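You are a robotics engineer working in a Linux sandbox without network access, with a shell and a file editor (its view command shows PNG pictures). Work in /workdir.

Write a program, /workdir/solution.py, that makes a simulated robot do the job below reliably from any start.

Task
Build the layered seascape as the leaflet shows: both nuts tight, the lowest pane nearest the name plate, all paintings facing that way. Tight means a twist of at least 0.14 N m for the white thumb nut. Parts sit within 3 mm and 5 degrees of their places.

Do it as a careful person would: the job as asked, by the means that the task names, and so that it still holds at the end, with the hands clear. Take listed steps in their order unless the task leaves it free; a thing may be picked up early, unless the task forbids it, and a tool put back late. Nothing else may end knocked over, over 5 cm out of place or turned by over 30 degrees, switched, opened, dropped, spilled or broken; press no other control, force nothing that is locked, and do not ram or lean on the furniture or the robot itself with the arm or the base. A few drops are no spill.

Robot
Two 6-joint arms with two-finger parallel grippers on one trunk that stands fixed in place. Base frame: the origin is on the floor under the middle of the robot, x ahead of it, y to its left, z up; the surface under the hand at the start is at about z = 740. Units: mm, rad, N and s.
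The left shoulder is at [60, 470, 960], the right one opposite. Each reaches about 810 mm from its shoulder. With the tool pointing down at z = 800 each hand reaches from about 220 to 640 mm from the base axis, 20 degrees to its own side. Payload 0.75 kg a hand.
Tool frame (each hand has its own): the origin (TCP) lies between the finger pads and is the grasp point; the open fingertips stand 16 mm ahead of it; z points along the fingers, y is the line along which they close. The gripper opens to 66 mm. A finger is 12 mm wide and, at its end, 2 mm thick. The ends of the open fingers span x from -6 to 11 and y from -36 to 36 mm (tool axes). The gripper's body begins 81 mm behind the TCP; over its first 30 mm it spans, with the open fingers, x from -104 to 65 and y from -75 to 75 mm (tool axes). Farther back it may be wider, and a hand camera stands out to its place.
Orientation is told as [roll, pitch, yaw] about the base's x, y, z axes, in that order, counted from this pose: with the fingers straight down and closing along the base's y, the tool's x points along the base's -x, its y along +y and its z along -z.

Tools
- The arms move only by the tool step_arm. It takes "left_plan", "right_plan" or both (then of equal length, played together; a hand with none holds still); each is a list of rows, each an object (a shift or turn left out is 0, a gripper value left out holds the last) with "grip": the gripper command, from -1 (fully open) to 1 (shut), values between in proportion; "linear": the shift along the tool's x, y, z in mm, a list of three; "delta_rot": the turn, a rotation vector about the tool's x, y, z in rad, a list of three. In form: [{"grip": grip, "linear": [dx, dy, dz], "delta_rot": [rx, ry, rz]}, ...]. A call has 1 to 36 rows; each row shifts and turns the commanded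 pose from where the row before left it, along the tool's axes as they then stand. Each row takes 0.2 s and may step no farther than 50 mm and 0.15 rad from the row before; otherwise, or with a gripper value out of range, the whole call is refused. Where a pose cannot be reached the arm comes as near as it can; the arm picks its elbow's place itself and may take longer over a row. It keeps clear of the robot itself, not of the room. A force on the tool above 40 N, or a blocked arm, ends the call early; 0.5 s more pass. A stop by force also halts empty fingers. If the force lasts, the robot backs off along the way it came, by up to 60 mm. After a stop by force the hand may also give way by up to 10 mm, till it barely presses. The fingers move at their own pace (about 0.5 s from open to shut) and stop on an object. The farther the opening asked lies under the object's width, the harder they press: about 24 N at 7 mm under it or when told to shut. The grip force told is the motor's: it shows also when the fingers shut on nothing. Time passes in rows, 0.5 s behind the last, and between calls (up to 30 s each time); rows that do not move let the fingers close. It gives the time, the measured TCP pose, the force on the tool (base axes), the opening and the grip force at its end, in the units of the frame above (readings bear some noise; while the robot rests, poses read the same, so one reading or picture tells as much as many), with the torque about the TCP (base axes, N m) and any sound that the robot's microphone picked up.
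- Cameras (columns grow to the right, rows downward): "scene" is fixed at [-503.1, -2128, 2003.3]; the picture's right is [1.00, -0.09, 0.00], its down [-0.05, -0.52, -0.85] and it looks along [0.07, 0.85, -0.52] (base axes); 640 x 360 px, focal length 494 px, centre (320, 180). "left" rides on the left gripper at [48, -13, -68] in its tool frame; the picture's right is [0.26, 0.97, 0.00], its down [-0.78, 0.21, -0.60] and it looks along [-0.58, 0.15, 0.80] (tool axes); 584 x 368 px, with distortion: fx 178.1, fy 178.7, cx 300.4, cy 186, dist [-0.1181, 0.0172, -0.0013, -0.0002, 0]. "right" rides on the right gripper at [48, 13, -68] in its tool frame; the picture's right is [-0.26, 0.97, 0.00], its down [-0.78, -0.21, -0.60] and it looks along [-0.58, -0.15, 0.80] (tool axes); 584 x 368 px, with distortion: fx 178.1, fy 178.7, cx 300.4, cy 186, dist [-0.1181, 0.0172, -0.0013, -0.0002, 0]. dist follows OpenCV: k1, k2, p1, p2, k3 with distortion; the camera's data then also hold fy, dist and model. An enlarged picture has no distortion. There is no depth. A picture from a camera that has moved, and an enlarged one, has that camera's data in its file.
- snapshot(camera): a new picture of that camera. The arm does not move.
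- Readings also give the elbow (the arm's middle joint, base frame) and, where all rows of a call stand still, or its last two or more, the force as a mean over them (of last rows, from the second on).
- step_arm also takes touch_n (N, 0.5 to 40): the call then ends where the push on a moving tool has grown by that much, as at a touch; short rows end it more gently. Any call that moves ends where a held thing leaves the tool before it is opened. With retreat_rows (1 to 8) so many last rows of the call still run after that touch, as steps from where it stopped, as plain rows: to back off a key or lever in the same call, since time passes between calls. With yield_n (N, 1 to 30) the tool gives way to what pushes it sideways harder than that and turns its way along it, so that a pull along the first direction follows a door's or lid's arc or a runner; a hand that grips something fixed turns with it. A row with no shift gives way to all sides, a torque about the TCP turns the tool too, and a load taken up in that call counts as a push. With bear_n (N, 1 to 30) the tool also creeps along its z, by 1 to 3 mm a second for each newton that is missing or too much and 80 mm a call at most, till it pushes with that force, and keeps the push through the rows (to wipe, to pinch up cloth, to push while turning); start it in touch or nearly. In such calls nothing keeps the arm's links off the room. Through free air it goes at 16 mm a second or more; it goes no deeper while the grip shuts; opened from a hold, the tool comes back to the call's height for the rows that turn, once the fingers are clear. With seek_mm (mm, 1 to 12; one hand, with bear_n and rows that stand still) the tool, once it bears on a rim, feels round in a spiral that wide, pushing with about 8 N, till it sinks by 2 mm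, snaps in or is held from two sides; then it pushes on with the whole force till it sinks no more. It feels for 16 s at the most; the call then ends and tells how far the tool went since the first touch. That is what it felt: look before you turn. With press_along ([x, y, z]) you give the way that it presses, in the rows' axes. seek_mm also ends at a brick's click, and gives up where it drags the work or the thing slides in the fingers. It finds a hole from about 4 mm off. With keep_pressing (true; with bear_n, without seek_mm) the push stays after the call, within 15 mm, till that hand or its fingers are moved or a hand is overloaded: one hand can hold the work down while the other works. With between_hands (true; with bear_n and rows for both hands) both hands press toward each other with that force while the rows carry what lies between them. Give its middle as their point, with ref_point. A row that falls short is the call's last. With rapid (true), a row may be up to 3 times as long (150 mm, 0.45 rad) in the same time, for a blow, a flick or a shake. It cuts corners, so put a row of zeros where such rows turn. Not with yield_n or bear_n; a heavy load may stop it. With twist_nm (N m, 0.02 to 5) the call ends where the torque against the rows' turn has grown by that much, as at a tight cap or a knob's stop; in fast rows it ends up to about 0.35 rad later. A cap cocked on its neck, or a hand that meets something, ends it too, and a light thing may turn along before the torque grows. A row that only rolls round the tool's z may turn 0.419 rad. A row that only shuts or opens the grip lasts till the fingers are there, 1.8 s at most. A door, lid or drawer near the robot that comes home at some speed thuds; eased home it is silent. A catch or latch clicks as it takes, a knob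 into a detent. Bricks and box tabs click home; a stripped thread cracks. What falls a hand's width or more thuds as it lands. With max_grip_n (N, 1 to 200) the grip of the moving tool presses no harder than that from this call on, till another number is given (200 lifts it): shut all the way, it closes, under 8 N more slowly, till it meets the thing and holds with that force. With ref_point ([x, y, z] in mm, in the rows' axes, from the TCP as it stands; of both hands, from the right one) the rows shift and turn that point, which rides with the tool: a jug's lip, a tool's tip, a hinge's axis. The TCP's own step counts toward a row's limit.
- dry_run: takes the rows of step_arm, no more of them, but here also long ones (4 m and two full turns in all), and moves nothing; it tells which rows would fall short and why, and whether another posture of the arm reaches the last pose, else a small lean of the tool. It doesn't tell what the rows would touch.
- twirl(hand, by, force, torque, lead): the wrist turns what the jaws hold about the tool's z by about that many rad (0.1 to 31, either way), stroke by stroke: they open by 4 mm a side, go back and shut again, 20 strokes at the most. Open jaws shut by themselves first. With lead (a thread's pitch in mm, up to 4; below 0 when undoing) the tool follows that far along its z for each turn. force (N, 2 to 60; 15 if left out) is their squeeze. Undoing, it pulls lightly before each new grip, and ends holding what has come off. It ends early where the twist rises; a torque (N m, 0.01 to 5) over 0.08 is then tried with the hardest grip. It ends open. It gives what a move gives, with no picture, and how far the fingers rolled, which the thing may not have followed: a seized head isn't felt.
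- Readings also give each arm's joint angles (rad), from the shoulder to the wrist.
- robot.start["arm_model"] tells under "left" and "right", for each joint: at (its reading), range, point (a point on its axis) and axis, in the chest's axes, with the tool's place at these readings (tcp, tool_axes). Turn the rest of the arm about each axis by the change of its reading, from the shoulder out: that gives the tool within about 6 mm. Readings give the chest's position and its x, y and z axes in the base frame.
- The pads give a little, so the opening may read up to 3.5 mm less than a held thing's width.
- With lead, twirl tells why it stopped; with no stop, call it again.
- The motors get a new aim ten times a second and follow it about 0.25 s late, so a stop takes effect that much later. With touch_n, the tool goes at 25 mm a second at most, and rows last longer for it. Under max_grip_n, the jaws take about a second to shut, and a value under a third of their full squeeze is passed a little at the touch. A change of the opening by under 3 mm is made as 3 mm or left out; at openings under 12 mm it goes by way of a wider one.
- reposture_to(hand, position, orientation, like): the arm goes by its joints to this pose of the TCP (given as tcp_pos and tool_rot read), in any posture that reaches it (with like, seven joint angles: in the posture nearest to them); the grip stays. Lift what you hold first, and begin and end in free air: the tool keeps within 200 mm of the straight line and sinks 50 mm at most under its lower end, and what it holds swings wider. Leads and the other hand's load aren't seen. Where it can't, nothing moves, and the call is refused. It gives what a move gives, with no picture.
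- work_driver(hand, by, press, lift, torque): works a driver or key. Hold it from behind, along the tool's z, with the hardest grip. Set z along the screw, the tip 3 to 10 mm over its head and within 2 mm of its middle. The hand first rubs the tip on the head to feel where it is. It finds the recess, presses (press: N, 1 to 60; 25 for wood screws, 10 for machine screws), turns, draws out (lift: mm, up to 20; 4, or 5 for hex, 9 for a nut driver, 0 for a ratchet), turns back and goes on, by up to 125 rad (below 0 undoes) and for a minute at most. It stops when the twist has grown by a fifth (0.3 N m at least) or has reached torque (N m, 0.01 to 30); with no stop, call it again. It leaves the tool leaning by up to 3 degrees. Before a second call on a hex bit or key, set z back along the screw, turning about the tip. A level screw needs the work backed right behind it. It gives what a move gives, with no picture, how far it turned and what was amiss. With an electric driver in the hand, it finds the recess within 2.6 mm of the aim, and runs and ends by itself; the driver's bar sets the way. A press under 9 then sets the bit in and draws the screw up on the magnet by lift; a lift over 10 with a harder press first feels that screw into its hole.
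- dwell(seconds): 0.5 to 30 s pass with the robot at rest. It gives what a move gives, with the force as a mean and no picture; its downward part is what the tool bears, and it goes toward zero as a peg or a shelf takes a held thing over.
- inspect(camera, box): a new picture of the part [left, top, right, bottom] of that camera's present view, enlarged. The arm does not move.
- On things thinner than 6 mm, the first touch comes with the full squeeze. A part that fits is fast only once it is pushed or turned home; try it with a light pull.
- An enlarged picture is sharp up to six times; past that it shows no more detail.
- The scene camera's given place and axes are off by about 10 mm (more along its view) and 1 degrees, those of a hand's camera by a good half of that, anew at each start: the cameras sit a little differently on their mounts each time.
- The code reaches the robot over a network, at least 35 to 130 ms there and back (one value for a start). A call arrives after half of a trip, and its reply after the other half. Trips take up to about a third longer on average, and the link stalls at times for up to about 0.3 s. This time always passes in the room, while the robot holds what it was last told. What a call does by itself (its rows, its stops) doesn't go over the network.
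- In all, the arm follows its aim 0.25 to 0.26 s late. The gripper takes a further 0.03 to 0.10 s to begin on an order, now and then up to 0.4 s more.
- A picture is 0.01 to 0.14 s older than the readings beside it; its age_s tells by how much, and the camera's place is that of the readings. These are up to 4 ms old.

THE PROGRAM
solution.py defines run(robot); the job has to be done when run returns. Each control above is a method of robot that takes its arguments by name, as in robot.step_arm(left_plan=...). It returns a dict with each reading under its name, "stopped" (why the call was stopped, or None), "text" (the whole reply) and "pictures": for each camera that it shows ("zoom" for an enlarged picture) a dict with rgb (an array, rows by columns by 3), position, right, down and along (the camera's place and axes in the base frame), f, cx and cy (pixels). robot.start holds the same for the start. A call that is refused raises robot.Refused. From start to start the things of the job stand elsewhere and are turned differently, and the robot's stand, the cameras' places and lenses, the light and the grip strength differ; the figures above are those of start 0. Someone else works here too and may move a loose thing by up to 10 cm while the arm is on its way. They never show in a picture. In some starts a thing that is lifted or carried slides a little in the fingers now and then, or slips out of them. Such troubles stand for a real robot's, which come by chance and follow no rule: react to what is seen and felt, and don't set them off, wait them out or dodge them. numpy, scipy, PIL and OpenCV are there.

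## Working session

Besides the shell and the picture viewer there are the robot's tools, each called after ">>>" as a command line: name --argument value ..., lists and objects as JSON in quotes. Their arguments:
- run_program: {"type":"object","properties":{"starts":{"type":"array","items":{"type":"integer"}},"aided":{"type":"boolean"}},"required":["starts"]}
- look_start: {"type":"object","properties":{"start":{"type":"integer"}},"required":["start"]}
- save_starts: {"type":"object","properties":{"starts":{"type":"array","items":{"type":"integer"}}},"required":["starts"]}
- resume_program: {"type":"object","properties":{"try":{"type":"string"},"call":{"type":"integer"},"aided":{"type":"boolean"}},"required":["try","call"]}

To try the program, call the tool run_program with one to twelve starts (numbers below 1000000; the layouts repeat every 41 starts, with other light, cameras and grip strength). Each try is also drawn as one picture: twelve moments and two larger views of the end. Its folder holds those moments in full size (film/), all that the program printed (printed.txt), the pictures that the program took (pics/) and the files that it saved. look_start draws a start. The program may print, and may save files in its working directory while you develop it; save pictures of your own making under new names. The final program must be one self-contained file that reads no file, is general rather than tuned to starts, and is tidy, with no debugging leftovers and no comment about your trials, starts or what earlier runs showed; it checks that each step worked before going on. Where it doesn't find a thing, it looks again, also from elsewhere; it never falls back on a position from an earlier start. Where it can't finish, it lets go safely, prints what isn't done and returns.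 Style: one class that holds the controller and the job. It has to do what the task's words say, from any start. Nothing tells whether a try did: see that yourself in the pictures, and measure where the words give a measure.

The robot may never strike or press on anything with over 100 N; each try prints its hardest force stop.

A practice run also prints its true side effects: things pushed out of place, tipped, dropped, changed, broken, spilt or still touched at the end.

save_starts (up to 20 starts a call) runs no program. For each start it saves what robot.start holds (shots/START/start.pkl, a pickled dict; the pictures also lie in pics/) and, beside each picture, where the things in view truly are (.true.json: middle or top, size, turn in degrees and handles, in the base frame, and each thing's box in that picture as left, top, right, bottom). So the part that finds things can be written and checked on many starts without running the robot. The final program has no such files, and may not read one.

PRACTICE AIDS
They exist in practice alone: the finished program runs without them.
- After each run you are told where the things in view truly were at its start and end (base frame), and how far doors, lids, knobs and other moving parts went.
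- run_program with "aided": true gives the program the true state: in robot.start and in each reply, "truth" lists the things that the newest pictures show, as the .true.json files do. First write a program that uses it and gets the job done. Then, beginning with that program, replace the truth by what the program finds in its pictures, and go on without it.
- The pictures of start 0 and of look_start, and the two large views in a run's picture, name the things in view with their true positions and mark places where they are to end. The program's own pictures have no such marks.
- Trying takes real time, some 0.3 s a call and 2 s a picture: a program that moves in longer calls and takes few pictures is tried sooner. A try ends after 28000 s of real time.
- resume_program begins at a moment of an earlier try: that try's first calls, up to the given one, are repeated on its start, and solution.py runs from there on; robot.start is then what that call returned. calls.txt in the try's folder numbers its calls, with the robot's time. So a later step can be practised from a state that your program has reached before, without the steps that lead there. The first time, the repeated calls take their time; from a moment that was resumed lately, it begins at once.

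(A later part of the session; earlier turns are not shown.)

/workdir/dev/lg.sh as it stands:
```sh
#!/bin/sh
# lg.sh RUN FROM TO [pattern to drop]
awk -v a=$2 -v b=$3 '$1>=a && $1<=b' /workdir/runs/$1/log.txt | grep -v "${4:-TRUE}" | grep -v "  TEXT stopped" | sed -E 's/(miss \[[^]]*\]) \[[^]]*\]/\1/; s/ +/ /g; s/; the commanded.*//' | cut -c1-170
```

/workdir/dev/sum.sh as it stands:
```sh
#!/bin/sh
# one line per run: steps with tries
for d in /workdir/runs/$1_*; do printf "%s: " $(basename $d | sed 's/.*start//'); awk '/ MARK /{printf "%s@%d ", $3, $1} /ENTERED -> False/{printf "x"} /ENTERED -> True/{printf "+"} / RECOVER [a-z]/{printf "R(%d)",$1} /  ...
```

>>> run_program --starts '[475,487,492,497,498,499,500,501,502,503,504,505]' --aided true

```text
start 475: the program ran to its end; ended at 1467 s after 752 calls; force stops 0; side effects: none; picture: runs/039_start475/film.png
truly, at the start (base frame, mm): seascape base middle [433.0, 40.0, 778.0], turned 90.0 degrees; light bar middle [434.0, 278.0, 758.0], turned -10.0 degrees; notched rail middle [545.0, 169.0, 763.0], turned 90.0 degrees; notched rail middle [515.0, -133.0, 763.0], turned 85.0 degrees; sand pane middle [405.0, -245.0, 775.0], turned -90.0 degrees; surf pane middle [390.0, 305.0, 781.0], turned -90.0 degrees; wave pane middle [515.0, -245.0, 787.0], turned -90.0 degrees; boat pane middle [475.0, 305.0, 793.0], turned -90.0 degrees; lighthouse pane middle [560.0, 305.0, 799.0], turned -90.0 degrees; hill pane middle [630.0, -265.0, 805.0], turned -90.0 degrees; sunset pane middle [652.0, 325.0, 811.0], turned -90.0 degrees; white thumb nut middle [564.0, -221.0, 759.0], turned 149.0 degrees; white thumb nut middle [421.0, 167.0, 759.0], turned -38.0 degrees; seascape board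 middle [605.0, 30.0, 751.0], turned -90.0 degrees; seascape leaflet middle [777.0, 30.0, 883.0], turned -90.0 degrees
truly, at the end (base frame, mm): seascape base middle [432.0, 19.0, 778.0], turned -89.0 degrees; light bar middle [432.0, 19.0, 771.0], turned 91.0 degrees; notched rail middle [433.0, -47.0, 785.0], turned -89.0 degrees; notched rail middle [431.0, 84.0, 785.0], turned 91.0 degrees; sand pane middle [366.0, 17.0, 806.0], turned -89.0 degrees; surf pane middle [388.0, 18.0, 812.0], turned -89.0 degrees; wave pane middle [410.0, 18.0, 818.0], turned -89.0 degrees; boat pane middle [432.0, 19.0, 824.0], turned -89.0 degrees; lighthouse pane middle [454.0, 19.0, 830.0], turned -89.0 degrees; hill pane middle [476.0, 20.0, 836.0], turned -89.0 degrees; sunset pane middle [498.0, 20.0, 842.0], turned -89.0 degrees; white thumb nut middle [433.0, -53.0, 807.0], turned -139.0 degrees; white thumb nut middle [430.0, 90.0, 807.0], turned 134.0 degrees; teal t-shirt middle [524.0, -620.0, 770.0], its own corners (two of the hem, then the upper outer ends) [[446.0, -599.0, 742.0], [512.0, -649.0, 745.0], [511.0, -706.0, 741.0], [468.0, -531.0, 741.0]], the middle of its top edge [622.0, -645.0, 749.0], 18% lying open; blue glass block middle [625.0, 478.0, 751.0], turned 75.0 degrees
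A nut is tight: the twist on it has reached 0.35 N m.
A nut is tight: the twist on it has reached 0.40 N m.

start 487: the program ran to its end; ended at 924 s after 524 calls; force stops 0; side effects: none; picture: runs/039_start487/film.png
truly, at the start (base frame, mm): seascape base middle [530.0, 42.0, 778.0], turned -90.0 degrees; light bar middle [344.0, 32.0, 758.0], turned -177.0 degrees; notched rail middle [541.0, 181.0, 763.0], turned 90.0 degrees; notched rail middle [552.0, -131.0, 763.0], turned -86.0 degrees; sand pane middle [400.0, -233.0, 775.0], turned -90.0 degrees; surf pane middle [386.0, 317.0, 781.0], turned -90.0 degrees; wave pane middle [510.0, -233.0, 787.0], turned -90.0 degrees; boat pane middle [471.0, 317.0, 793.0], turned -90.0 degrees; lighthouse pane middle [556.0, 317.0, 799.0], turned -90.0 degrees; hill pane middle [625.0, -253.0, 805.0], turned -90.0 degrees; sunset pane middle [648.0, 337.0, 811.0], turned -90.0 degrees; white thumb nut middle [367.0, -129.0, 759.0], turned 0.0 degrees; white thumb nut middle [443.0, 273.0, 759.0], turned -108.0 degrees; seascape board middle [600.0, 42.0, 751.0], turned -90.0 degrees; seascape leaflet middle [772.0, 41.0, 883.0], turned -90.0 degrees
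truly, at the end (base frame, mm): seascape base middle [439.0, 25.0, 778.0], turned -90.0 degrees; light bar middle [439.0, 25.0, 771.0], turned -90.0 degrees; notched rail middle [439.0, 91.0, 785.0], turned 90.0 degrees; notched rail middle [440.0, -40.0, 785.0], turned -90.0 degrees; sand pane middle [373.0, 25.0, 806.0], turned -90.0 degrees; surf pane middle [396.0, 25.0, 812.0], turned -90.0 degrees; wave pane middle [417.0, 25.0, 818.0], turned -90.0 degrees; boat pane middle [439.0, 25.0, 824.0], turned -90.0 degrees; lighthouse pane middle [461.0, 25.0, 830.0], turned -90.0 degrees; hill pane middle [483.0, 25.0, 836.0], turned -90.0 degrees; sunset pane middle [506.0, 25.0, 842.0], turned -90.0 degrees; white thumb nut middle [439.0, -46.0, 807.0], turned 87.0 degrees; white thumb nut middle [439.0, 97.0, 807.0], turned -21.0 degrees; teal t-shirt middle [523.0, -520.0, 770.0], its own corners (two of the hem, then the upper outer ends) [[446.0, -499.0, 742.0], [512.0, -549.0, 745.0], [511.0, -606.0, 741.0], [468.0, -431.0, 741.0]], the middle of its top edge [622.0, -545.0, 749.0], 18% lying open
A nut is tight: the twist on it has reached 0.37 N m.
A nut is tight: the twist on it has reached 0.30 N m.

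start 492: the program ran to its end; ended at 1337 s after 777 calls; force stops 0; side effects: none; picture: runs/039_start492/film.png
truly, at the start (base frame, mm): seascape base middle [535.0, 30.0, 778.0], turned -90.0 degrees; light bar middle [388.0, 13.0, 758.0], turned 10.0 degrees; notched rail middle [545.0, 169.0, 763.0], turned 90.0 degrees; notched rail middle [544.0, -144.0, 763.0], turned 91.0 degrees; sand pane middle [405.0, -245.0, 775.0], turned -90.0 degrees; surf pane middle [390.0, 305.0, 781.0], turned -90.0 degrees; wave pane middle [515.0, -245.0, 787.0], turned -90.0 degrees; boat pane middle [475.0, 305.0, 793.0], turned -90.0 degrees; lighthouse pane middle [560.0, 305.0, 799.0], turned -90.0 degrees; hill pane middle [630.0, -265.0, 805.0], turned -90.0 degrees; sunset pane middle [652.0, 325.0, 811.0], turned -90.0 degrees; white thumb nut middle [466.0, -101.0, 759.0], turned 167.0 degrees; white thumb nut middle [422.0, 285.0, 759.0], turned -178.0 degrees; seascape board middle [605.0, 30.0, 751.0], turned -90.0 degrees
truly, at the end (base frame, mm): seascape base middle [434.0, 38.0, 778.0], turned -92.0 degrees; light bar middle [434.0, 37.0, 771.0], turned 88.0 degrees; notched rail middle [437.0, 103.0, 785.0], turned 88.0 degrees; notched rail middle [432.0, -28.0, 785.0], turned -92.0 degrees; sand pane middle [368.0, 39.0, 806.0], turned -92.0 degrees; surf pane middle [391.0, 39.0, 812.0], turned -92.0 degrees; wave pane middle [412.0, 38.0, 818.0], turned -92.0 degrees; boat pane middle [434.0, 38.0, 824.0], turned -92.0 degrees; lighthouse pane middle [481.0, 36.0, 830.0], turned -92.0 degrees; hill pane middle [557.0, 38.0, 779.0], turned -93.0 degrees; sunset pane middle [501.0, 35.0, 842.0], turned -92.0 degrees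; white thumb nut middle [432.0, -34.0, 807.0], turned 148.0 degrees; white thumb nut middle [437.0, 109.0, 807.0], turned -83.0 degrees; teal t-shirt middle [524.0, -620.0, 770.0], its own corners (two of the hem, then the upper outer ends) [[446.0, -599.0, 742.0], [512.0, -649.0, 745.0], [511.0, -706.0, 741.0], [468.0, -531.0, 741.0]], the middle of its top edge [622.0, -645.0, 749.0], 18% lying open; blue glass block middle [625.0, 478.0, 751.0], turned 75.0 degrees
A nut is tight: the twist on it has reached 0.22 N m.
A nut is tight: the twist on it has reached 0.36 N m.

start 497: the program ran to its end; ended at 927 s after 519 calls; force stops 0; side effects: none; picture: runs/039_start497/film.png
truly, at the start (base frame, mm): seascape base middle [535.0, 13.0, 778.0], turned -89.0 degrees; light bar middle [376.0, -80.0, 758.0], turned -164.0 degrees; notched rail middle [478.0, 180.0, 763.0], turned 85.0 degrees; notched rail middle [548.0, -126.0, 763.0], turned -89.0 degrees; sand pane middle [410.0, -264.0, 775.0], turned -89.0 degrees; surf pane middle [385.0, 285.0, 781.0], turned -89.0 degrees; wave pane middle [520.0, -262.0, 787.0], turned -89.0 degrees; boat pane middle [470.0, 287.0, 793.0], turned -89.0 degrees; lighthouse pane middle [555.0, 288.0, 799.0], turned -89.0 degrees; hill pane middle [635.0, -280.0, 805.0], turned -89.0 degrees; sunset pane middle [648.0, 310.0, 811.0], turned -89.0 degrees; white thumb nut middle [706.0, -221.0, 759.0], turned -53.0 degrees; white thumb nut middle [343.0, 210.0, 759.0], turned 65.0 degrees; seascape board middle [605.0, 14.0, 751.0], turned -89.0 degrees
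truly, at the end (base frame, mm): seascape base middle [427.0, 19.0, 778.0], turned -91.0 degrees; light bar middle [426.0, 19.0, 771.0], turned -92.0 degrees; notched rail middle [428.0, 85.0, 785.0], turned 89.0 degrees; notched rail middle [425.0, -46.0, 785.0], turned -91.0 degrees; sand pane middle [361.0, 21.0, 806.0], turned -91.0 degrees; surf pane middle [383.0, 21.0, 812.0], turned -91.0 degrees; wave pane middle [405.0, 20.0, 818.0], turned -91.0 degrees; boat pane middle [427.0, 20.0, 824.0], turned -91.0 degrees; lighthouse pane middle [449.0, 19.0, 830.0], turned -91.0 degrees; hill pane middle [471.0, 18.0, 836.0], turned -91.0 degrees; sunset pane middle [493.0, 18.0, 842.0], turned -91.0 degrees; white thumb nut middle [425.0, -52.0, 807.0], turned 41.0 degrees; white thumb nut middle [429.0, 91.0, 807.0], turned -70.0 degrees; teal t-shirt middle [524.0, -620.0, 770.0], its own corners (two of the hem, then the upper outer ends) [[446.0, -599.0, 742.0], [512.0, -649.0, 745.0], [511.0, -706.0, 741.0], [468.0, -531.0, 741.0]], the middle of its top edge [622.0, -645.0, 749.0], 18% lying open; blue glass block middle [625.0, 478.0, 751.0], turned 75.0 degrees
A nut is tight: the twist on it has reached 0.29 N m.
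A nut is tight: the twist on it has reached 0.32 N m.

start 498: the program ran to its end; ended at 949 s after 533 calls; force stops 0; side effects: none; picture: runs/039_start498/film.png
truly, at the start (base frame, mm): seascape base middle [507.0, 31.0, 778.0], turned -86.0 degrees; light bar middle [327.0, 125.0, 758.0], turned -168.0 degrees; notched rail middle [507.0, 170.0, 763.0], turned 94.0 degrees; notched rail middle [486.0, -115.0, 763.0], turned -74.0 degrees; sand pane middle [398.0, -253.0, 775.0], turned -86.0 degrees; surf pane middle [343.0, 295.0, 781.0], turned -86.0 degrees; wave pane middle [508.0, -245.0, 787.0], turned -86.0 degrees; boat pane middle [427.0, 301.0, 793.0], turned -86.0 degrees; lighthouse pane middle [512.0, 307.0, 799.0], turned -86.0 degrees; hill pane middle [624.0, -256.0, 805.0], turned -86.0 degrees; sunset pane middle [603.0, 334.0, 811.0], turned -86.0 degrees; white thumb nut middle [347.0, -163.0, 759.0], turned -152.0 degrees; white thumb nut middle [308.0, 258.0, 759.0], turned -45.0 degrees; seascape board middle [577.0, 36.0, 751.0], turned -86.0 degrees; seascape leaflet middle [748.0, 49.0, 883.0], turned -86.0 degrees
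truly, at the end (base frame, mm): seascape base middle [414.0, 22.0, 778.0], turned -85.0 degrees; light bar middle [414.0, 22.0, 771.0], turned 95.0 degrees; notched rail middle [408.0, 87.0, 785.0], turned 95.0 degrees; notched rail middle [420.0, -43.0, 785.0], turned -85.0 degrees; sand pane middle [348.0, 16.0, 806.0], turned -85.0 degrees; surf pane middle [370.0, 18.0, 812.0], turned -85.0 degrees; wave pane middle [392.0, 20.0, 818.0], turned -85.0 degrees; boat pane middle [414.0, 22.0, 824.0], turned -85.0 degrees; lighthouse pane middle [436.0, 24.0, 830.0], turned -85.0 degrees; hill pane middle [458.0, 26.0, 836.0], turned -85.0 degrees; sunset pane middle [482.0, 28.0, 842.0], turned -85.0 degrees; white thumb nut middle [420.0, -49.0, 807.0], turned 127.0 degrees; white thumb nut middle [408.0, 93.0, 807.0], turned 45.0 degrees; teal t-shirt middle [474.0, -570.0, 770.0], its own corners (two of the hem, then the upper outer ends) [[396.0, -549.0, 742.0], [462.0, -599.0, 745.0], [461.0, -656.0, 741.0], [418.0, -481.0, 741.0]], the middle of its top edge [572.0, -595.0, 749.0], 18% lying open; blue glass block middle [575.0, 528.0, 751.0], turned 75.0 degrees
A nut is tight: the twist on it has reached 0.31 N m.
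A nut is tight: the twist on it has reached 0.29 N m.

start 499: the program ran to its end; ended at 850 s after 496 calls; force stops 0; side effects: none; picture: runs/039_start499/film.png
truly, at the start (base frame, mm): seascape base middle [527.0, 27.0, 778.0], turned -89.0 degrees; light bar middle [388.0, 6.0, 758.0], turned -175.0 degrees; notched rail middle [535.0, 167.0, 763.0], turned 91.0 degrees; notched rail middle [540.0, -112.0, 763.0], turned -89.0 degrees; sand pane middle [402.0, -250.0, 775.0], turned -89.0 degrees; surf pane middle [377.0, 300.0, 781.0], turned -89.0 degrees; wave pane middle [512.0, -248.0, 787.0], turned -89.0 degrees; boat pane middle [462.0, 301.0, 793.0], turned -89.0 degrees; lighthouse pane middle [547.0, 303.0, 799.0], turned -89.0 degrees; hill pane middle [627.0, -266.0, 805.0], turned -89.0 degrees; sunset pane middle [639.0, 324.0, 811.0], turned -89.0 degrees; white thumb nut middle [338.0, -171.0, 759.0], turned -34.0 degrees; white thumb nut middle [331.0, 280.0, 759.0], turned 159.0 degrees; seascape board middle [597.0, 29.0, 751.0], turned -89.0 degrees
truly, at the end (base frame, mm): seascape base middle [425.0, 21.0, 778.0], turned -93.0 degrees; light bar middle [425.0, 21.0, 771.0], turned -93.0 degrees; notched rail middle [429.0, 86.0, 785.0], turned 87.0 degrees; notched rail middle [422.0, -45.0, 785.0], turned -93.0 degrees; sand pane middle [360.0, 24.0, 806.0], turned -93.0 degrees; surf pane middle [382.0, 23.0, 812.0], turned -93.0 degrees; wave pane middle [404.0, 22.0, 818.0], turned -93.0 degrees; boat pane middle [425.0, 21.0, 824.0], turned -93.0 degrees; lighthouse pane middle [447.0, 20.0, 830.0], turned -93.0 degrees; hill pane middle [469.0, 19.0, 836.0], turned -93.0 degrees; sunset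 pane middle [491.0, 17.0, 842.0], turned -93.0 degrees; white thumb nut middle [421.0, -51.0, 807.0], turned 108.0 degrees; white thumb nut middle [429.0, 92.0, 807.0], turned 58.0 degrees; teal t-shirt middle [523.0, -620.0, 770.0], its own corners (two of the hem, then the upper outer ends) [[446.0, -599.0, 742.0], [512.0, -649.0, 745.0], [511.0, -706.0, 741.0], [468.0, -531.0, 741.0]], the middle of its top edge [622.0, -645.0, 749.0], 18% lying open; blue glass block middle [625.0, 478.0, 751.0], turned 75.0 degrees
A nut is tight: the twist on it has reached 0.30 N m.
A nut is tight: the twist on it has reached 0.28 N m.

start 500: the program ran to its end; ended at 886 s after 512 calls; force stops 0; side effects: none; picture: runs/039_start500/film.png
truly, at the start (base frame, mm): seascape base middle [485.0, -20.0, 778.0], turned -90.0 degrees; light bar middle [336.0, -68.0, 758.0], turned -177.0 degrees; notched rail middle [299.0, 290.0, 763.0], turned 175.0 degrees; notched rail middle [495.0, -159.0, 763.0], turned -90.0 degrees; sand pane middle [355.0, -295.0, 775.0], turned -90.0 degrees; surf pane middle [340.0, 255.0, 781.0], turned -90.0 degrees; wave pane middle [465.0, -295.0, 787.0], turned -90.0 degrees; boat pane middle [425.0, 255.0, 793.0], turned -90.0 degrees; lighthouse pane middle [510.0, 255.0, 799.0], turned -90.0 degrees; hill pane middle [580.0, -315.0, 805.0], turned -90.0 degrees; sunset pane middle [603.0, 275.0, 811.0], turned -90.0 degrees; white thumb nut middle [430.0, -261.0, 759.0], turned 27.0 degrees; white thumb nut middle [375.0, 277.0, 759.0], turned 30.0 degrees; seascape board middle [555.0, -20.0, 751.0], turned -90.0 degrees; seascape leaflet middle [727.0, -20.0, 883.0], turned -90.0 degrees
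truly, at the end (base frame, mm): seascape base middle [390.0, 0.0, 778.0], turned -94.0 degrees; light bar middle [390.0, 0.0, 771.0], turned 86.0 degrees; notched rail middle [396.0, 65.0, 785.0], turned 86.0 degrees; notched rail middle [385.0, -65.0, 785.0], turned -94.0 degrees; sand pane middle [325.0, 5.0, 806.0], turned -94.0 degrees; surf pane middle [347.0, 3.0, 812.0], turned -94.0 degrees; wave pane middle [368.0, 1.0, 818.0], turned -95.0 degrees; boat pane middle [390.0, 0.0, 824.0], turned -95.0 degrees; lighthouse pane middle [412.0, -2.0, 830.0], turned -94.0 degrees; hill pane middle [435.0, -3.0, 836.0], turned -95.0 degrees; sunset pane middle [456.0, -5.0, 842.0], turned -95.0 degrees; white thumb nut middle [385.0, -71.0, 807.0], turned 36.0 degrees; white thumb nut middle [396.0, 71.0, 807.0], turned 134.0 degrees; blue glass block middle [575.0, 428.0, 751.0], turned 75.0 degrees; green glass block middle [572.0, 543.0, 751.0], turned -15.0 degrees; blue glass block middle [658.0, 427.0, 751.0], turned -100.0 degrees
A nut is tight: the twist on it has reached 0.37 N m.
A nut is tight: the twist on it has reached 0.33 N m.

start 501: the program ran to its end; ended at 1173 s after 671 calls; force stops 0; side effects: none; picture: runs/039_start501/film.png
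truly, at the start (base frame, mm): seascape base middle [487.0, 139.0, 778.0], turned -88.0 degrees; light bar middle [337.0, 133.0, 758.0], turned 2.0 degrees; notched rail middle [491.0, 278.0, 763.0], turned 92.0 degrees; notched rail middle [502.0, 0.0, 763.0], turned -88.0 degrees; sand pane middle [367.0, -141.0, 775.0], turned -88.0 degrees; surf pane middle [332.0, 408.0, 781.0], turned -88.0 degrees; wave pane middle [476.0, -137.0, 787.0], turned -88.0 degrees; boat pane middle [417.0, 411.0, 793.0], turned -88.0 degrees; lighthouse pane middle [502.0, 414.0, 799.0], turned -88.0 degrees; hill pane middle [592.0, -153.0, 805.0], turned -88.0 degrees; sunset pane middle [593.0, 438.0, 811.0], turned -88.0 degrees; white thumb nut middle [289.0, 80.0, 759.0], turned -85.0 degrees; white thumb nut middle [358.0, 14.0, 759.0], turned 51.0 degrees; seascape board middle [556.0, 141.0, 751.0], turned -88.0 degrees; seascape leaflet middle [728.0, 147.0, 883.0], turned -88.0 degrees
truly, at the end (base frame, mm): seascape base middle [381.0, 114.0, 778.0], turned -90.0 degrees; light bar middle [381.0, 115.0, 771.0], turned -90.0 degrees; notched rail middle [382.0, 180.0, 785.0], turned 89.0 degrees; notched rail middle [380.0, 49.0, 785.0], turned -90.0 degrees; sand pane middle [315.0, 115.0, 806.0], turned -91.0 degrees; surf pane middle [337.0, 115.0, 812.0], turned -91.0 degrees; wave pane middle [359.0, 114.0, 818.0], turned -91.0 degrees; boat pane middle [381.0, 114.0, 824.0], turned -90.0 degrees; lighthouse pane middle [403.0, 114.0, 830.0], turned -91.0 degrees; hill pane middle [425.0, 114.0, 836.0], turned -90.0 degrees; sunset pane middle [447.0, 114.0, 842.0], turned -91.0 degrees; white thumb nut middle [381.0, 186.0, 807.0], turned 28.0 degrees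; white thumb nut middle [380.0, 43.0, 807.0], turned -39.0 degrees; teal t-shirt middle [473.0, -470.0, 770.0], its own corners (two of the hem, then the upper outer ends) [[396.0, -449.0, 742.0], [462.0, -499.0, 745.0], [461.0, -556.0, 741.0], [418.0, -381.0, 741.0]], the middle of its top edge [572.0, -495.0, 749.0], 18% lying open; seascape board middle [557.0, 141.0, 751.0], turned -88.0 degrees
A nut is tight: the twist on it has reached 0.30 N m.
A nut is tight: the twist on it has reached 0.34 N m.

start 502: the program ran to its end; ended at 1007 s after 575 calls; force stops 0; side effects: none; picture: runs/039_start502/film.png
truly, at the start (base frame, mm): seascape base middle [530.0, 19.0, 778.0], turned -91.0 degrees; light bar middle [351.0, 5.0, 758.0], turned -172.0 degrees; notched rail middle [542.0, 158.0, 763.0], turned 89.0 degrees; notched rail middle [538.0, -121.0, 763.0], turned -91.0 degrees; sand pane middle [396.0, -254.0, 775.0], turned -91.0 degrees; surf pane middle [389.0, 296.0, 781.0], turned -91.0 degrees; wave pane middle [506.0, -256.0, 787.0], turned -91.0 degrees; boat pane middle [474.0, 295.0, 793.0], turned -91.0 degrees; lighthouse pane middle [559.0, 293.0, 799.0], turned -91.0 degrees; hill pane middle [621.0, -278.0, 805.0], turned -91.0 degrees; sunset pane middle [652.0, 312.0, 811.0], turned -91.0 degrees; white thumb nut middle [434.0, 206.0, 759.0], turned -133.0 degrees; seascape board middle [600.0, 18.0, 751.0], turned -91.0 degrees
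truly, at the end (base frame, mm): seascape base middle [438.0, 11.0, 778.0], turned -96.0 degrees; light bar middle [438.0, 12.0, 771.0], turned -96.0 degrees; notched rail middle [444.0, 76.0, 785.0], turned 84.0 degrees; notched rail middle [431.0, -54.0, 785.0], turned -96.0 degrees; sand pane middle [372.0, 18.0, 806.0], turned -96.0 degrees; surf pane middle [393.0, 16.0, 812.0], turned -96.0 degrees; wave pane middle [415.0, 13.0, 818.0], turned -96.0 degrees; boat pane middle [437.0, 11.0, 824.0], turned -96.0 degrees; lighthouse pane middle [459.0, 9.0, 830.0], turned -96.0 degrees; hill pane middle [481.0, 7.0, 836.0], turned -96.0 degrees; sunset pane middle [503.0, 5.0, 842.0], turned -96.0 degrees; white thumb nut middle [430.0, -60.0, 807.0], turned -156.0 degrees; white thumb nut middle [445.0, 82.0, 807.0], turned -46.0 degrees; teal t-shirt middle [523.0, -620.0, 770.0], its own corners (two of the hem, then the upper outer ends) [[446.0, -599.0, 742.0], [512.0, -649.0, 745.0], [511.0, -706.0, 741.0], [468.0, -531.0, 741.0]], the middle of its top edge [622.0, -645.0, 749.0], 18% lying open; blue glass block middle [625.0, 478.0, 751.0], turned 75.0 degrees
A nut is tight: the twist on it has reached 0.33 N m.
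A nut is tight: the twist on it has reached 0.32 N m.

start 503: the program ran to its end; ended at 885 s after 489 calls; force stops 0; side effects: none; picture: runs/039_start503/film.png
truly, at the start (base frame, mm): seascape base middle [480.0, -17.0, 778.0], turned -89.0 degrees; light bar middle [330.0, -19.0, 758.0], turned 1.0 degrees; notched rail middle [489.0, 122.0, 763.0], turned 91.0 degrees; notched rail middle [492.0, -156.0, 763.0], turned -89.0 degrees; sand pane middle [353.0, -294.0, 775.0], turned -89.0 degrees; surf pane middle [333.0, 256.0, 781.0], turned -89.0 degrees; wave pane middle [463.0, -293.0, 787.0], turned -89.0 degrees; boat pane middle [418.0, 257.0, 793.0], turned -89.0 degrees; lighthouse pane middle [503.0, 258.0, 799.0], turned -89.0 degrees; hill pane middle [578.0, -311.0, 805.0], turned -89.0 degrees; sunset pane middle [595.0, 279.0, 811.0], turned -89.0 degrees; white thumb nut middle [294.0, -168.0, 759.0], turned -113.0 degrees; white thumb nut middle [389.0, 334.0, 759.0], turned -65.0 degrees; seascape board middle [550.0, -17.0, 751.0], turned -89.0 degrees; seascape leaflet middle [722.0, -15.0, 883.0], turned -89.0 degrees
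truly, at the end (base frame, mm): seascape base middle [393.0, 22.0, 778.0], turned -100.0 degrees; light bar middle [393.0, 21.0, 771.0], turned -100.0 degrees; notched rail middle [404.0, 86.0, 785.0], turned 81.0 degrees; notched rail middle [383.0, -43.0, 785.0], turned -99.0 degrees; sand pane middle [329.0, 32.0, 806.0], turned -99.0 degrees; surf pane middle [350.0, 29.0, 812.0], turned -99.0 degrees; wave pane middle [371.0, 25.0, 818.0], turned -99.0 degrees; boat pane middle [393.0, 22.0, 824.0], turned -99.0 degrees; lighthouse pane middle [415.0, 18.0, 830.0], turned -99.0 degrees; hill pane middle [436.0, 14.0, 836.0], turned -100.0 degrees; sunset pane middle [458.0, 11.0, 842.0], turned -100.0 degrees; white thumb nut middle [381.0, -49.0, 807.0], turned 13.0 degrees; white thumb nut middle [405.0, 92.0, 807.0], turned 76.0 degrees; blue glass block middle [575.0, 428.0, 751.0], turned 75.0 degrees; green glass block middle [572.0, 543.0, 751.0], turned -15.0 degrees; teal t-shirt middle [474.0, -670.0, 770.0], its own corners (two of the hem, then the upper outer ends) [[396.0, -649.0, 742.0], [462.0, -699.0, 745.0], [461.0, -756.0, 741.0], [419.0, -581.0, 741.0]], the middle of its top edge [572.0, -695.0, 749.0], 18% lying open
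A nut is tight: the twist on it has reached 0.34 N m.
A nut is tight: the twist on it has reached 0.33 N m.

start 504: the program ran to its end; ended at 1008 s after 569 calls; force stops 0; side effects: none; picture: runs/039_start504/film.png
truly, at the start (base frame, mm): seascape base middle [535.0, 30.0, 778.0], turned -90.0 degrees; light bar middle [385.0, 30.0, 758.0], turned 0.0 degrees; notched rail middle [523.0, 194.0, 763.0], turned -104.0 degrees; notched rail middle [459.0, -184.0, 763.0], turned -166.0 degrees; sand pane middle [405.0, -245.0, 775.0], turned -90.0 degrees; surf pane middle [390.0, 305.0, 781.0], turned -90.0 degrees; wave pane middle [515.0, -245.0, 787.0], turned -90.0 degrees; boat pane middle [475.0, 305.0, 793.0], turned -90.0 degrees; lighthouse pane middle [560.0, 305.0, 799.0], turned -90.0 degrees; hill pane middle [630.0, -265.0, 805.0], turned -90.0 degrees; sunset pane middle [652.0, 325.0, 811.0], turned -90.0 degrees; white thumb nut middle [364.0, -219.0, 759.0], turned -116.0 degrees; white thumb nut middle [345.0, 288.0, 759.0], turned -107.0 degrees; seascape board middle [605.0, 30.0, 751.0], turned -90.0 degrees
truly, at the end (base frame, mm): seascape base middle [423.0, 35.0, 778.0], turned -93.0 degrees; light bar middle [423.0, 36.0, 771.0], turned 87.0 degrees; notched rail middle [426.0, 100.0, 785.0], turned 87.0 degrees; notched rail middle [420.0, -30.0, 785.0], turned -93.0 degrees; sand pane middle [357.0, 38.0, 806.0], turned -93.0 degrees; surf pane middle [379.0, 38.0, 812.0], turned -93.0 degrees; wave pane middle [401.0, 36.0, 818.0], turned -93.0 degrees; boat pane middle [423.0, 35.0, 824.0], turned -93.0 degrees; lighthouse pane middle [445.0, 34.0, 830.0], turned -93.0 degrees; hill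 pane middle [467.0, 33.0, 836.0], turned -93.0 degrees; sunset pane middle [489.0, 31.0, 842.0], turned -93.0 degrees; white thumb nut middle [419.0, -36.0, 807.0], turned 75.0 degrees; white thumb nut middle [427.0, 107.0, 807.0], turned 166.0 degrees; teal t-shirt middle [524.0, -620.0, 770.0], its own corners (two of the hem, then the upper outer ends) [[446.0, -599.0, 742.0], [512.0, -649.0, 745.0], [511.0, -706.0, 741.0], [468.0, -531.0, 741.0]], the middle of its top edge [622.0, -645.0, 749.0], 18% lying open; blue glass block middle [625.0, 478.0, 751.0], turned 75.0 degrees
A nut is tight: the twist on it has reached 0.28 N m.
A nut is tight: the twist on it has reached 0.31 N m.

start 505: the program ran to its end; ended at 952 s after 529 calls; force stops 0; side effects: none; picture: runs/039_start505/film.png
truly, at the start (base frame, mm): seascape base middle [521.0, 11.0, 778.0], turned -90.0 degrees; light bar middle [371.0, 12.0, 758.0], turned 0.0 degrees; notched rail middle [531.0, 151.0, 763.0], turned 90.0 degrees; notched rail middle [531.0, -128.0, 763.0], turned -90.0 degrees; sand pane middle [391.0, -264.0, 775.0], turned -90.0 degrees; surf pane middle [377.0, 287.0, 781.0], turned -90.0 degrees; wave pane middle [501.0, -264.0, 787.0], turned -90.0 degrees; boat pane middle [462.0, 286.0, 793.0], turned -90.0 degrees; lighthouse pane middle [547.0, 286.0, 799.0], turned -90.0 degrees; hill pane middle [616.0, -284.0, 805.0], turned -90.0 degrees; sunset pane middle [639.0, 306.0, 811.0], turned -90.0 degrees; white thumb nut middle [360.0, 180.0, 759.0], turned 64.0 degrees; white thumb nut middle [492.0, 226.0, 759.0], turned 147.0 degrees; seascape board middle [591.0, 11.0, 751.0], turned -90.0 degrees
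truly, at the end (base frame, mm): seascape base middle [429.0, 14.0, 778.0], turned -94.0 degrees; light bar middle [429.0, 14.0, 771.0], turned 86.0 degrees; notched rail middle [434.0, 79.0, 785.0], turned 86.0 degrees; notched rail middle [425.0, -51.0, 785.0], turned -94.0 degrees; sand pane middle [364.0, 19.0, 806.0], turned -94.0 degrees; surf pane middle [386.0, 17.0, 812.0], turned -94.0 degrees; wave pane middle [407.0, 15.0, 818.0], turned -94.0 degrees; boat pane middle [429.0, 14.0, 824.0], turned -94.0 degrees; lighthouse pane middle [452.0, 13.0, 830.0], turned -94.0 degrees; hill pane middle [474.0, 11.0, 836.0], turned -94.0 degrees; sunset pane middle [496.0, 9.0, 842.0], turned -94.0 degrees; white thumb nut middle [424.0, -57.0, 807.0], turned 165.0 degrees; white thumb nut middle [434.0, 85.0, 807.0], turned -123.0 degrees; teal t-shirt middle [523.0, -620.0, 770.0], its own corners (two of the hem, then the upper outer ends) [[446.0, -599.0, 742.0], [512.0, -649.0, 745.0], [511.0, -706.0, 741.0], [468.0, -531.0, 741.0]], the middle of its top edge [622.0, -645.0, 749.0], 18% lying open
A nut is tight: the twist on it has reached 0.29 N m.
A nut is tight: the twist on it has reached 0.28 N m.
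```

```bash
cd /workdir; sh dev/sum.sh 039
```

```text
475: found@46 xxxxxxxxxd+bar@190 d++rails@250 ddnear@336 +n+nnuts@515 Lsa(515)x+sand@559 Lsu(559)x+surf@601 Lwa(601)+wave@630 Lbo(630)+boat@661 Lli(661)+lighthouse@690 Lhi(690)+hill@719 Lsu(719)+sunset@748 true@751 
487: found@48 +bar@71 d++rails@133 Lnu(136)tnear@159 +n+nnuts@316 Lsa(316)+sand@344 Lsu(344)+surf@373 Lwa(373)+wave@402 Lbo(402)+boat@433 Lli(433)+lighthouse@462 Lhi(462)+hill@491 Lsu(491)+sunset@520 true@523 
492: found@47 +bar@70 d++rails@131 dnear@159 +n+nnuts@337 Lsa(337)+sand@366 Lsu(366)+surf@395 Lwa(395)S(406)R(406)Lwa(408)x+wave@458 Lbo(458)x+boat@504 Lli(504)+lighthouse@533 Lhi(533)+Lhi(564)+Lhi(630)Lhi(636)+Lhi(663)Lhi(669)x+Lhi(710)Lhi(721)Lhi(732)Lhi(743)hill@745 Lsu(745)+sunset@773 true@776 
497: found@47 +bar@70 ++rails@114 Lhi(114)Lhi(127)dLba(153)tnear@166 +n+nnuts@311 Lsa(311)+sand@339 Lsu(339)+surf@368 Lwa(368)+wave@397 Lbo(397)+boat@428 Lli(428)+lighthouse@457 Lhi(457)+hill@486 Lsu(486)+sunset@515 true@518 
498: found@47 +bar@69 ++rails@114 dnear@140 +n+nnuts@308 Lsa(308)+sand@336 Lsu(336)x+surf@382 Lwa(382)+wave@411 Lbo(411)+boat@442 Lli(442)+lighthouse@471 Lhi(471)+hill@500 Lsu(500)+sunset@529 true@532 
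499: found@48 +bar@71 tt++rails@122 near@133 +n+nnuts@288 Lsa(288)+sand@316 Lsu(316)+surf@345 Lwa(345)+wave@374 Lbo(374)+boat@405 Lli(405)+lighthouse@434 Lhi(434)+hill@463 Lsu(463)+sunset@492 true@495 
500: found@46 +bar@68 +d+rails@128 near@140 +n+nnuts@304 Lsa(304)+sand@332 Lsu(332)+surf@361 Lwa(361)+wave@390 Lbo(390)+boat@421 Lli(421)+lighthouse@450 Lhi(450)+hill@479 Lsu(479)+sunset@508 true@511 
501: found@46 +bar@67 ++rails@109 ddnear@150 +n+nnuts@314 Lsa(314)xxxxxxxxxdLsa(461)Lsa(463)+sand@491 Lsu(491)+surf@520 Lwa(520)+wave@549 Lbo(549)+boat@580 Lli(580)+lighthouse@609 Lhi(609)+hill@638 Lsu(638)+sunset@667 true@670 
502: found@47 +bar@70 ++rails@114 near@125 +n+nnuts@294 Lsa(294)S(304)R(304)Lsa(306)S(323)R(323)Lsa(325)x+sand@376 Lsu(376)+surf@405 Lwa(405)S(416)R(416)Lwa(418)+wave@453 Lbo(453)+boat@484 Lli(484)+lighthouse@513 Lhi(513)+hill@542 Lsu(542)+sunset@571 true@574 
503: found@46 +bar@68 ++rails@112 near@124 +n+nnuts@280 Lsa(280)+sand@309 Lsu(309)+surf@338 Lwa(338)+wave@367 Lbo(367)+boat@398 Lli(398)+lighthouse@427 Lhi(427)+hill@456 Lsu(456)+sunset@485 true@488 
504: found@46 xxx+bar@117 d++rails@176 near@188 +n+nnuts@332 Lsa(332)+sand@361 Lsu(361)+surf@390 Lwa(390)+wave@419 Lbo(419)+boat@450 Lli(450)+lighthouse@479 Lhi(479)+hill@508 Lsu(508)xx+sunset@565 true@568 
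505: found@48 +bar@71 ++rails@115 ddnear@158 +n+nnuts@320 Lsa(320)+sand@349 Lsu(349)+surf@378 Lwa(378)+wave@407 Lbo(407)+boat@438 Lli(438)+lighthouse@467 Lhi(467)+hill@496 Lsu(496)+sunset@525 true@528 
```

```bash
cd /workdir && sh dev/lg.sh 039_start501 314 400 XXXX | grep -v "see base\|TRUE [^s]\|TRUE s[eu]" | cut -c1-150 | head -110
```

```text
314 see nut True 0.88/26/0.6 0.88/25/0.3 0.88/25/0.1 moved (-0.2,-0.2,-0.0|0.0,-0.0,0.0) pose (0.1,-71.8,48.0|0.0,0.0,60.0)
314 REVIEW -> None
314 SCREW -> True
314 MARK nuts t 536.1
314 MOUNT sand pane
314 STAGE sand pane
314 PLAN sand pane ('right', 0, 0.7, np.float64(53.0), '(16.4,0.0,46.0|0.0,24.0,0.0)')
314 STAGE -> ..
314 PICK sand pane
314 TAKE_HOLD sand pane
314 LOCATE sand pane
315 travel left True [ 300. 330. 1000.] miss [-0.13 0.36 -0.65]
316 travel right True [ 323.19 -153.4 914.28] miss [1.6 0.35 0.09]
317 see board True 0.90/137/0.9 0.90/137/0.8 0.90/137/0.7 moved (1.0,-0.2,1.5|0.1,-0.1,-0.1) pose (548.0,141.5,750.1|-0.0,-0.1,2.1)
317 see sand pane True 0.84/101/0.3 0.84/101/0.2 0.84/101/0.1 moved (0.4,-0.1,0.0|-0.0,-0.0,0.0) pose (-200.1,-275.4,0.0|-0.0,0.0,-90.0)
317 LOCATE -> None
319 travel right True [ 358.69 -157.38 830.88] miss [0.36 0.19 1.03]
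320 see board True 0.93/174/2.2 moved (-0.9,2.2,1.5|0.3,0.3,0.0) pose (548.0,141.6,750.1|-0.0,-0.1,2.1)
320 DESCEND right
321 glide right True miss [-2.18 2. 1.58] F [3.3, 0.7, 4.8] op 52.8 
322 glide right True miss [-0.22 -0.77 -0.06] F [-0.3, -0.5, 5.7] op 52.8 
323 glide right True miss [-0.2 1.79 -1.14] F [2.2, 0.9, 5.9] op 52.8 
323 DESCEND -> True
324 grip right 0 -> 4.2 20.0
324 TAKE_HOLD -> True
325 glide right True miss [-2.73 0.39 -3.01] F [-0.7, -0.3, -9.9] op 4.2 in base (0.1,-264.7,30.7|-0.5,0.2,-83.1)
325 PICK -> True
325 PLACE right
325 INSERT right
326 travel right True [309.22 113.83 866.55] miss [0.33 1.65 0. ]
326 POST_WATCHER right
327 travel left True [ 230.45 262.86 1007.69] miss [ 0.04 -0.57 -1.75]
327 POST_WATCHER -> None
328 TRUE sand pane [321.0, 132.0, 850.0] yaw -95.0 z [819.0, 881.0] tilt=6
329 see sand pane True 0.72/155/1.3 0.73/156/0.8 0.73/156/0.4 moved (-0.7,0.2,0.9|-0.1,-0.2,-0.0) pose (-3.5,0.0,45.9|-0.0,155.8,0.0)
329 see sand pane True 0.80/83/0.9 moved (0.2,0.2,-0.3|-0.0,-0.0,-0.1) pose (-3.7,0.0,46.0|-0.0,155.8,0.0)
330 glide right True miss [ 3.63 0.12 -0.37] F [1.2, 3.6, 4.8] op 4.2 in base (-62.3,4.8,64.8|4.7,4.5,-89.8)
331 TRUE sand pane [324.0, 130.0, 839.0] yaw -95.0 z [808.0, 870.0] tilt=6
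332 see sand pane True 0.74/151/0.6 0.74/151/0.3 0.75/150/0.5 moved (-0.1,0.1,0.1|-0.0,0.1,0.0) pose (-3.6,0.0,45.9|-0.0,155.8,0.0)
332 see sand pane True 0.86/84/0.7 moved (0.0,0.1,-0.1|-0.0,-0.0,-0.0) pose (-3.7,0.0,45.9|-0.0,155.8,0.0)
333 glide right True miss [0.38 0.68 0.27] F [2.2, 2.7, 3.3] op 4.2 in base (-65.8,5.3,58.6|4.7,4.9,-89.8)
335 glide right True miss [-0.99 0.34 -3.15] F [11.5, 24.8, -5.9] op 4.2 in base (-67.0,-2.8,44.1|4.6,4.7,-90.0)
338 glide right True miss [-0.16 3.11 5.88] F [-10.8, -22.4, 4.7] op 4.2 in base (-66.2,3.2,38.1|0.8,0.4,-90.0)
339 ENTERED right
340 TRUE sand pane [319.0, 131.0, 810.0] yaw -94.0 z [772.0, 849.0] tilt=14
341 see sand pane True 0.31/115/1.0 0.44/123/3.1 0.77/133/2.1 moved (-7.8,0.1,3.1|-0.0,12.9,0.5) pose (4.7,0.1,46.2|0.6,168.7,0.2)
341 see sand pane True 0.87/73/0.9 moved (0.1,-0.2,-0.1|0.0,0.1,0.1) pose (4.5,-0.1,46.2|0.8,168.7,0.2)
341 ENTERED -> False
342 glide right True miss [ 0.28 -1.06 -3.08] F [-1.0, -0.6, -8.1] op 4.2 in base (-65.4,10.5,65.8|10.7,10.1,-90.2)
343 travel right True [308.67 112.48 867.08] miss [-0.87 -0.74 -0.8 ]
344 TRUE sand pane [319.0, 126.0, 849.0] yaw -94.0 z [817.0, 880.0] tilt=7
345 see sand pane True 0.71/155/1.1 0.71/155/0.5 0.71/155/0.3 moved (0.0,0.1,0.5|-0.1,0.0,0.0) pose (4.6,-0.1,45.8|0.9,168.7,0.3)
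345 see sand pane True 0.91/74/1.9 moved (0.3,0.1,-0.4|-0.0,-0.1,-0.1) pose (4.3,0.0,46.1|0.7,168.6,0.4)
346 glide right True miss [-0.22 0.84 -1.33] F [-10.4, -22.7, -0.3] op 4.2 in base (-66.3,5.3,63.9|4.7,4.6,-89.9)
347 TRUE sand pane [319.0, 128.0, 839.0] yaw -94.0 z [807.0, 871.0] tilt=6
348 see sand pane True 0.73/151/1.3 0.74/151/0.6 0.74/151/0.3 moved (-0.1,0.2,0.4|-0.0,0.2,0.0) pose (4.4,0.1,45.7|0.7,168.8,0.4)
348 see sand pane True 0.88/75/1.0 moved (0.1,-0.0,-0.2|0.0,-0.1,-0.1) pose (4.3,0.0,45.9|0.6,168.7,0.4)
349 glide right True miss [-1.22 -1.23 -5.4 ] F [2.2, 6.6, 3.6] op 4.2 in base (-67.1,3.1,52.8|4.6,4.5,-89.8)
353 ENTERED right
354 TRUE sand pane [318.0, 127.0, 810.0] yaw -94.0 z [772.0, 849.0] tilt=14
355 see sand pane True 0.33/116/1.3 0.47/122/3.0 0.76/134/1.9 moved (-7.2,-0.1,2.7|-0.1,12.8,0.1) pose (11.9,-0.1,44.6|-0.7,-178.4,-0.7)
355 see sand pane True 0.88/66/0.5 moved (0.2,0.1,-0.3|0.1,-0.0,-0.0) pose (11.7,-0.0,44.9|-0.7,-178.5,-0.6)
355 ENTERED -> False
356 glide right True miss [ 0.86 -0.09 -0.8 ] F [-9.1, -19.8, -0.7] op 4.2 in base (-64.6,11.4,67.7|10.4,10.3,-91.2)
357 travel right True [307.73 112.74 870.43] miss [-25.48 -62.76 -10.06]
358 TRUE sand pane [290.0, 53.0, 839.0] yaw -93.0 z [806.0, 872.0] tilt=8
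359 see sand pane True 0.75/148/1.6 0.76/148/0.9 0.76/147/0.5 moved (0.4,-0.1,0.1|0.1,0.2,-0.1) pose (11.5,-0.0,45.1|-0.6,-178.3,-0.5)
359 see sand pane True 0.83/70/0.7 moved (0.0,-0.0,0.2|0.0,0.0,-0.0) pose (11.4,-0.1,44.9|-0.6,-178.3,-0.5)
360 glide right True miss [-25.18 -60.6 -8.53] F [-10.6, -26.0, 5.0] op 4.2 in base (-89.0,-67.4,56.7|-6.3,-5.7,-89.7)
361 TRUE sand pane [292.0, 59.0, 831.0] yaw -93.0 z [799.0, 863.0] tilt=7
362 see sand pane True 0.77/144/0.8 0.77/144/0.5 0.78/144/0.4 moved (-0.1,0.0,-0.1|0.0,0.2,-0.0) pose (11.5,-0.1,45.0|-0.6,-178.2,-0.5)
362 see sand pane True 0.90/69/0.5 moved (0.1,-0.0,0.1|0.0,-0.0,-0.0) pose (11.4,-0.1,45.0|-0.5,-178.2,-0.5)
363 glide right True miss [-24.47 -57.86 5.83] F [-4.3, -11.9, 10.3] op 4.2 in base (-88.1,-63.8,64.1|-5.1,-5.2,-89.6)
365 ENTERED right
366 TRUE sand pane [294.0, 64.0, 836.0] yaw -93.0 z [805.0, 866.0] tilt=5
367 TRUE sand pane [294.0, 64.0, 836.0] yaw -93.0 z [806.0, 866.0] tilt=5
367 see sand pane True 0.75/145/3.3 0.78/145/1.6 0.79/145/0.8 moved (-0.2,0.5,0.8|0.0,0.4,-0.0) pose (11.6,0.0,44.6|-0.5,-177.9,-0.5)
367 see sand pane True 0.85/69/1.4 moved (-0.0,0.1,0.1|0.0,-0.0,-0.0) pose (11.7,0.1,44.5|-0.4,-177.9,-0.4)
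367 ENTERED -> False
368 glide right True miss [ -4.87 -10.28 -14.35] F [6.4, 15.1, -2.8] op 4.2 in base (-92.6,-74.9,51.8|-8.2,-6.2,-89.8)
369 travel left True [ 300. 330. 1000.] miss [-0.79 1.09 -2.18]
370 travel right True [309.17 114.77 867.79] miss [-13.06 -28.93 -9.28]
370 POST_WATCHER right
371 travel left True [216.43 228.21 997.87] miss [ 2.45 -0.3 1.23]
371 POST_WATCHER -> None
372 TRUE sand pane [305.0, 95.0, 835.0] yaw -93.0 z [806.0, 865.0] tilt=4
373 see sand pane True 0.73/159/1.5 0.74/159/1.0 0.74/159/0.5 moved (0.1,-0.2,-0.7|0.1,0.1,-0.0) pose (11.6,0.0,44.8|-0.4,-177.9,-0.3)
373 see sand pane True 0.88/71/1.3 moved (-0.0,-0.0,0.2|0.0,-0.0,-0.0) pose (11.7,0.0,44.6|-0.4,-177.9,-0.3)
374 glide right True miss [-10.5 -26.1 -1.09] F [-0.3, 1.5, 1.5] op 4.2 in base (-74.9,-21.5,64.0|3.6,4.4,-90.1)
375 TRUE sand pane [308.0, 98.0, 838.0] yaw -93.0 z [807.0, 869.0] tilt=5
376 TRUE sand pane [308.0, 98.0, 837.0] yaw -93.0 z [806.0, 867.0] tilt=6
376 see sand pane True 0.71/162/2.5 0.72/161/1.2 0.72/161/0.5 moved (0.1,-0.3,-0.9|0.0,-0.0,-0.0) pose (11.6,-0.0,45.1|-0.3,-177.9,-0.3)
376 see sand pane True 0.85/69/1.6 moved (0.1,0.0,-0.1|-0.0,-0.1,-0.0) pose (11.5,-0.0,45.2|-0.3,-178.0,-0.3)
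377 glide right True miss [-11.69 -24.29 -4.77] F [-5.1, -12.6, 5.5] op 4.2 in base (-76.4,-19.7,53.3|3.6,4.5,-89.6)
379 ENTERED right
380 TRUE sand pane [310.0, 101.0, 843.0] yaw -93.0 z [813.0, 874.0] tilt=5
381 see sand pane True 0.32/164/1.2 0.43/162/3.1 0.75/159/1.8 moved (7.6,0.4,-0.7|0.1,-11.8,0.1) pose (4.0,0.3,46.2|0.5,170.2,0.1)
381 see sand pane True 0.86/73/1.5 moved (0.1,-0.1,-0.1|-0.0,-0.3,-0.3) pose (3.9,0.2,46.3|0.0,169.9,0.1)
381 ENTERED -> False
382 glide right True miss [2.5 4.57 3.37] F [2.3, 6.7, -3.5] op 4.2 in base (-69.3,-16.9,67.5|-2.5,-3.7,-90.9)
383 travel right True [307.28 112.08 867.39] miss [ 2.17 4.57 -2.89]
384 TRUE sand pane [322.0, 135.0, 856.0] yaw -93.0 z [823.0, 889.0] tilt=8
385 TRUE sand pane [321.0, 133.0, 852.0] yaw -93.0 z [819.0, 885.0] tilt=7
385 see sand pane True 0.22/163/1.2 0.25/163/1.8 0.71/169/2.6 moved (-9.6,2.4,9.7|0.9,1.1,0.1) pose (14.9,1.2,38.9|0.4,170.9,-1.0)
385 see sand pane True 0.65/68/2.9 moved (1.0,-0.3,-2.3|-1.0,-0.4,-0.2) pose (13.5,0.9,40.9|-0.1,170.6,0.5)
386 glide right True miss [ 0.81 1.51 -5.3 ] F [14.5, 29.3, -1.8] op 4.2 in base (-66.8,5.8,60.0|4.7,4.8,-89.9)
387 TRUE sand pane [315.0, 120.0, 827.0] yaw -92.0 z [797.0, 857.0] tilt=5
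388 see sand pane True 0.25/160/1.0 0.73/154/4.2 0.73/153/1.2 moved (6.3,-0.4,-6.8|-0.0,-1.3,0.0) pose (5.5,0.8,45.3|-0.1,169.1,0.6)
388 see sand pane True 0.82/73/2.6 moved (-0.1,-0.4,0.3|0.1,0.0,0.1) pose (5.6,0.3,45.0|0.0,169.1,0.4)
389 glide right True miss [ 2.03 -0.08 -2.76] F [13.5, 28.6, -3.5] op 4.2 in base (-65.5,4.1,55.5|4.6,4.6,-90.0)
```

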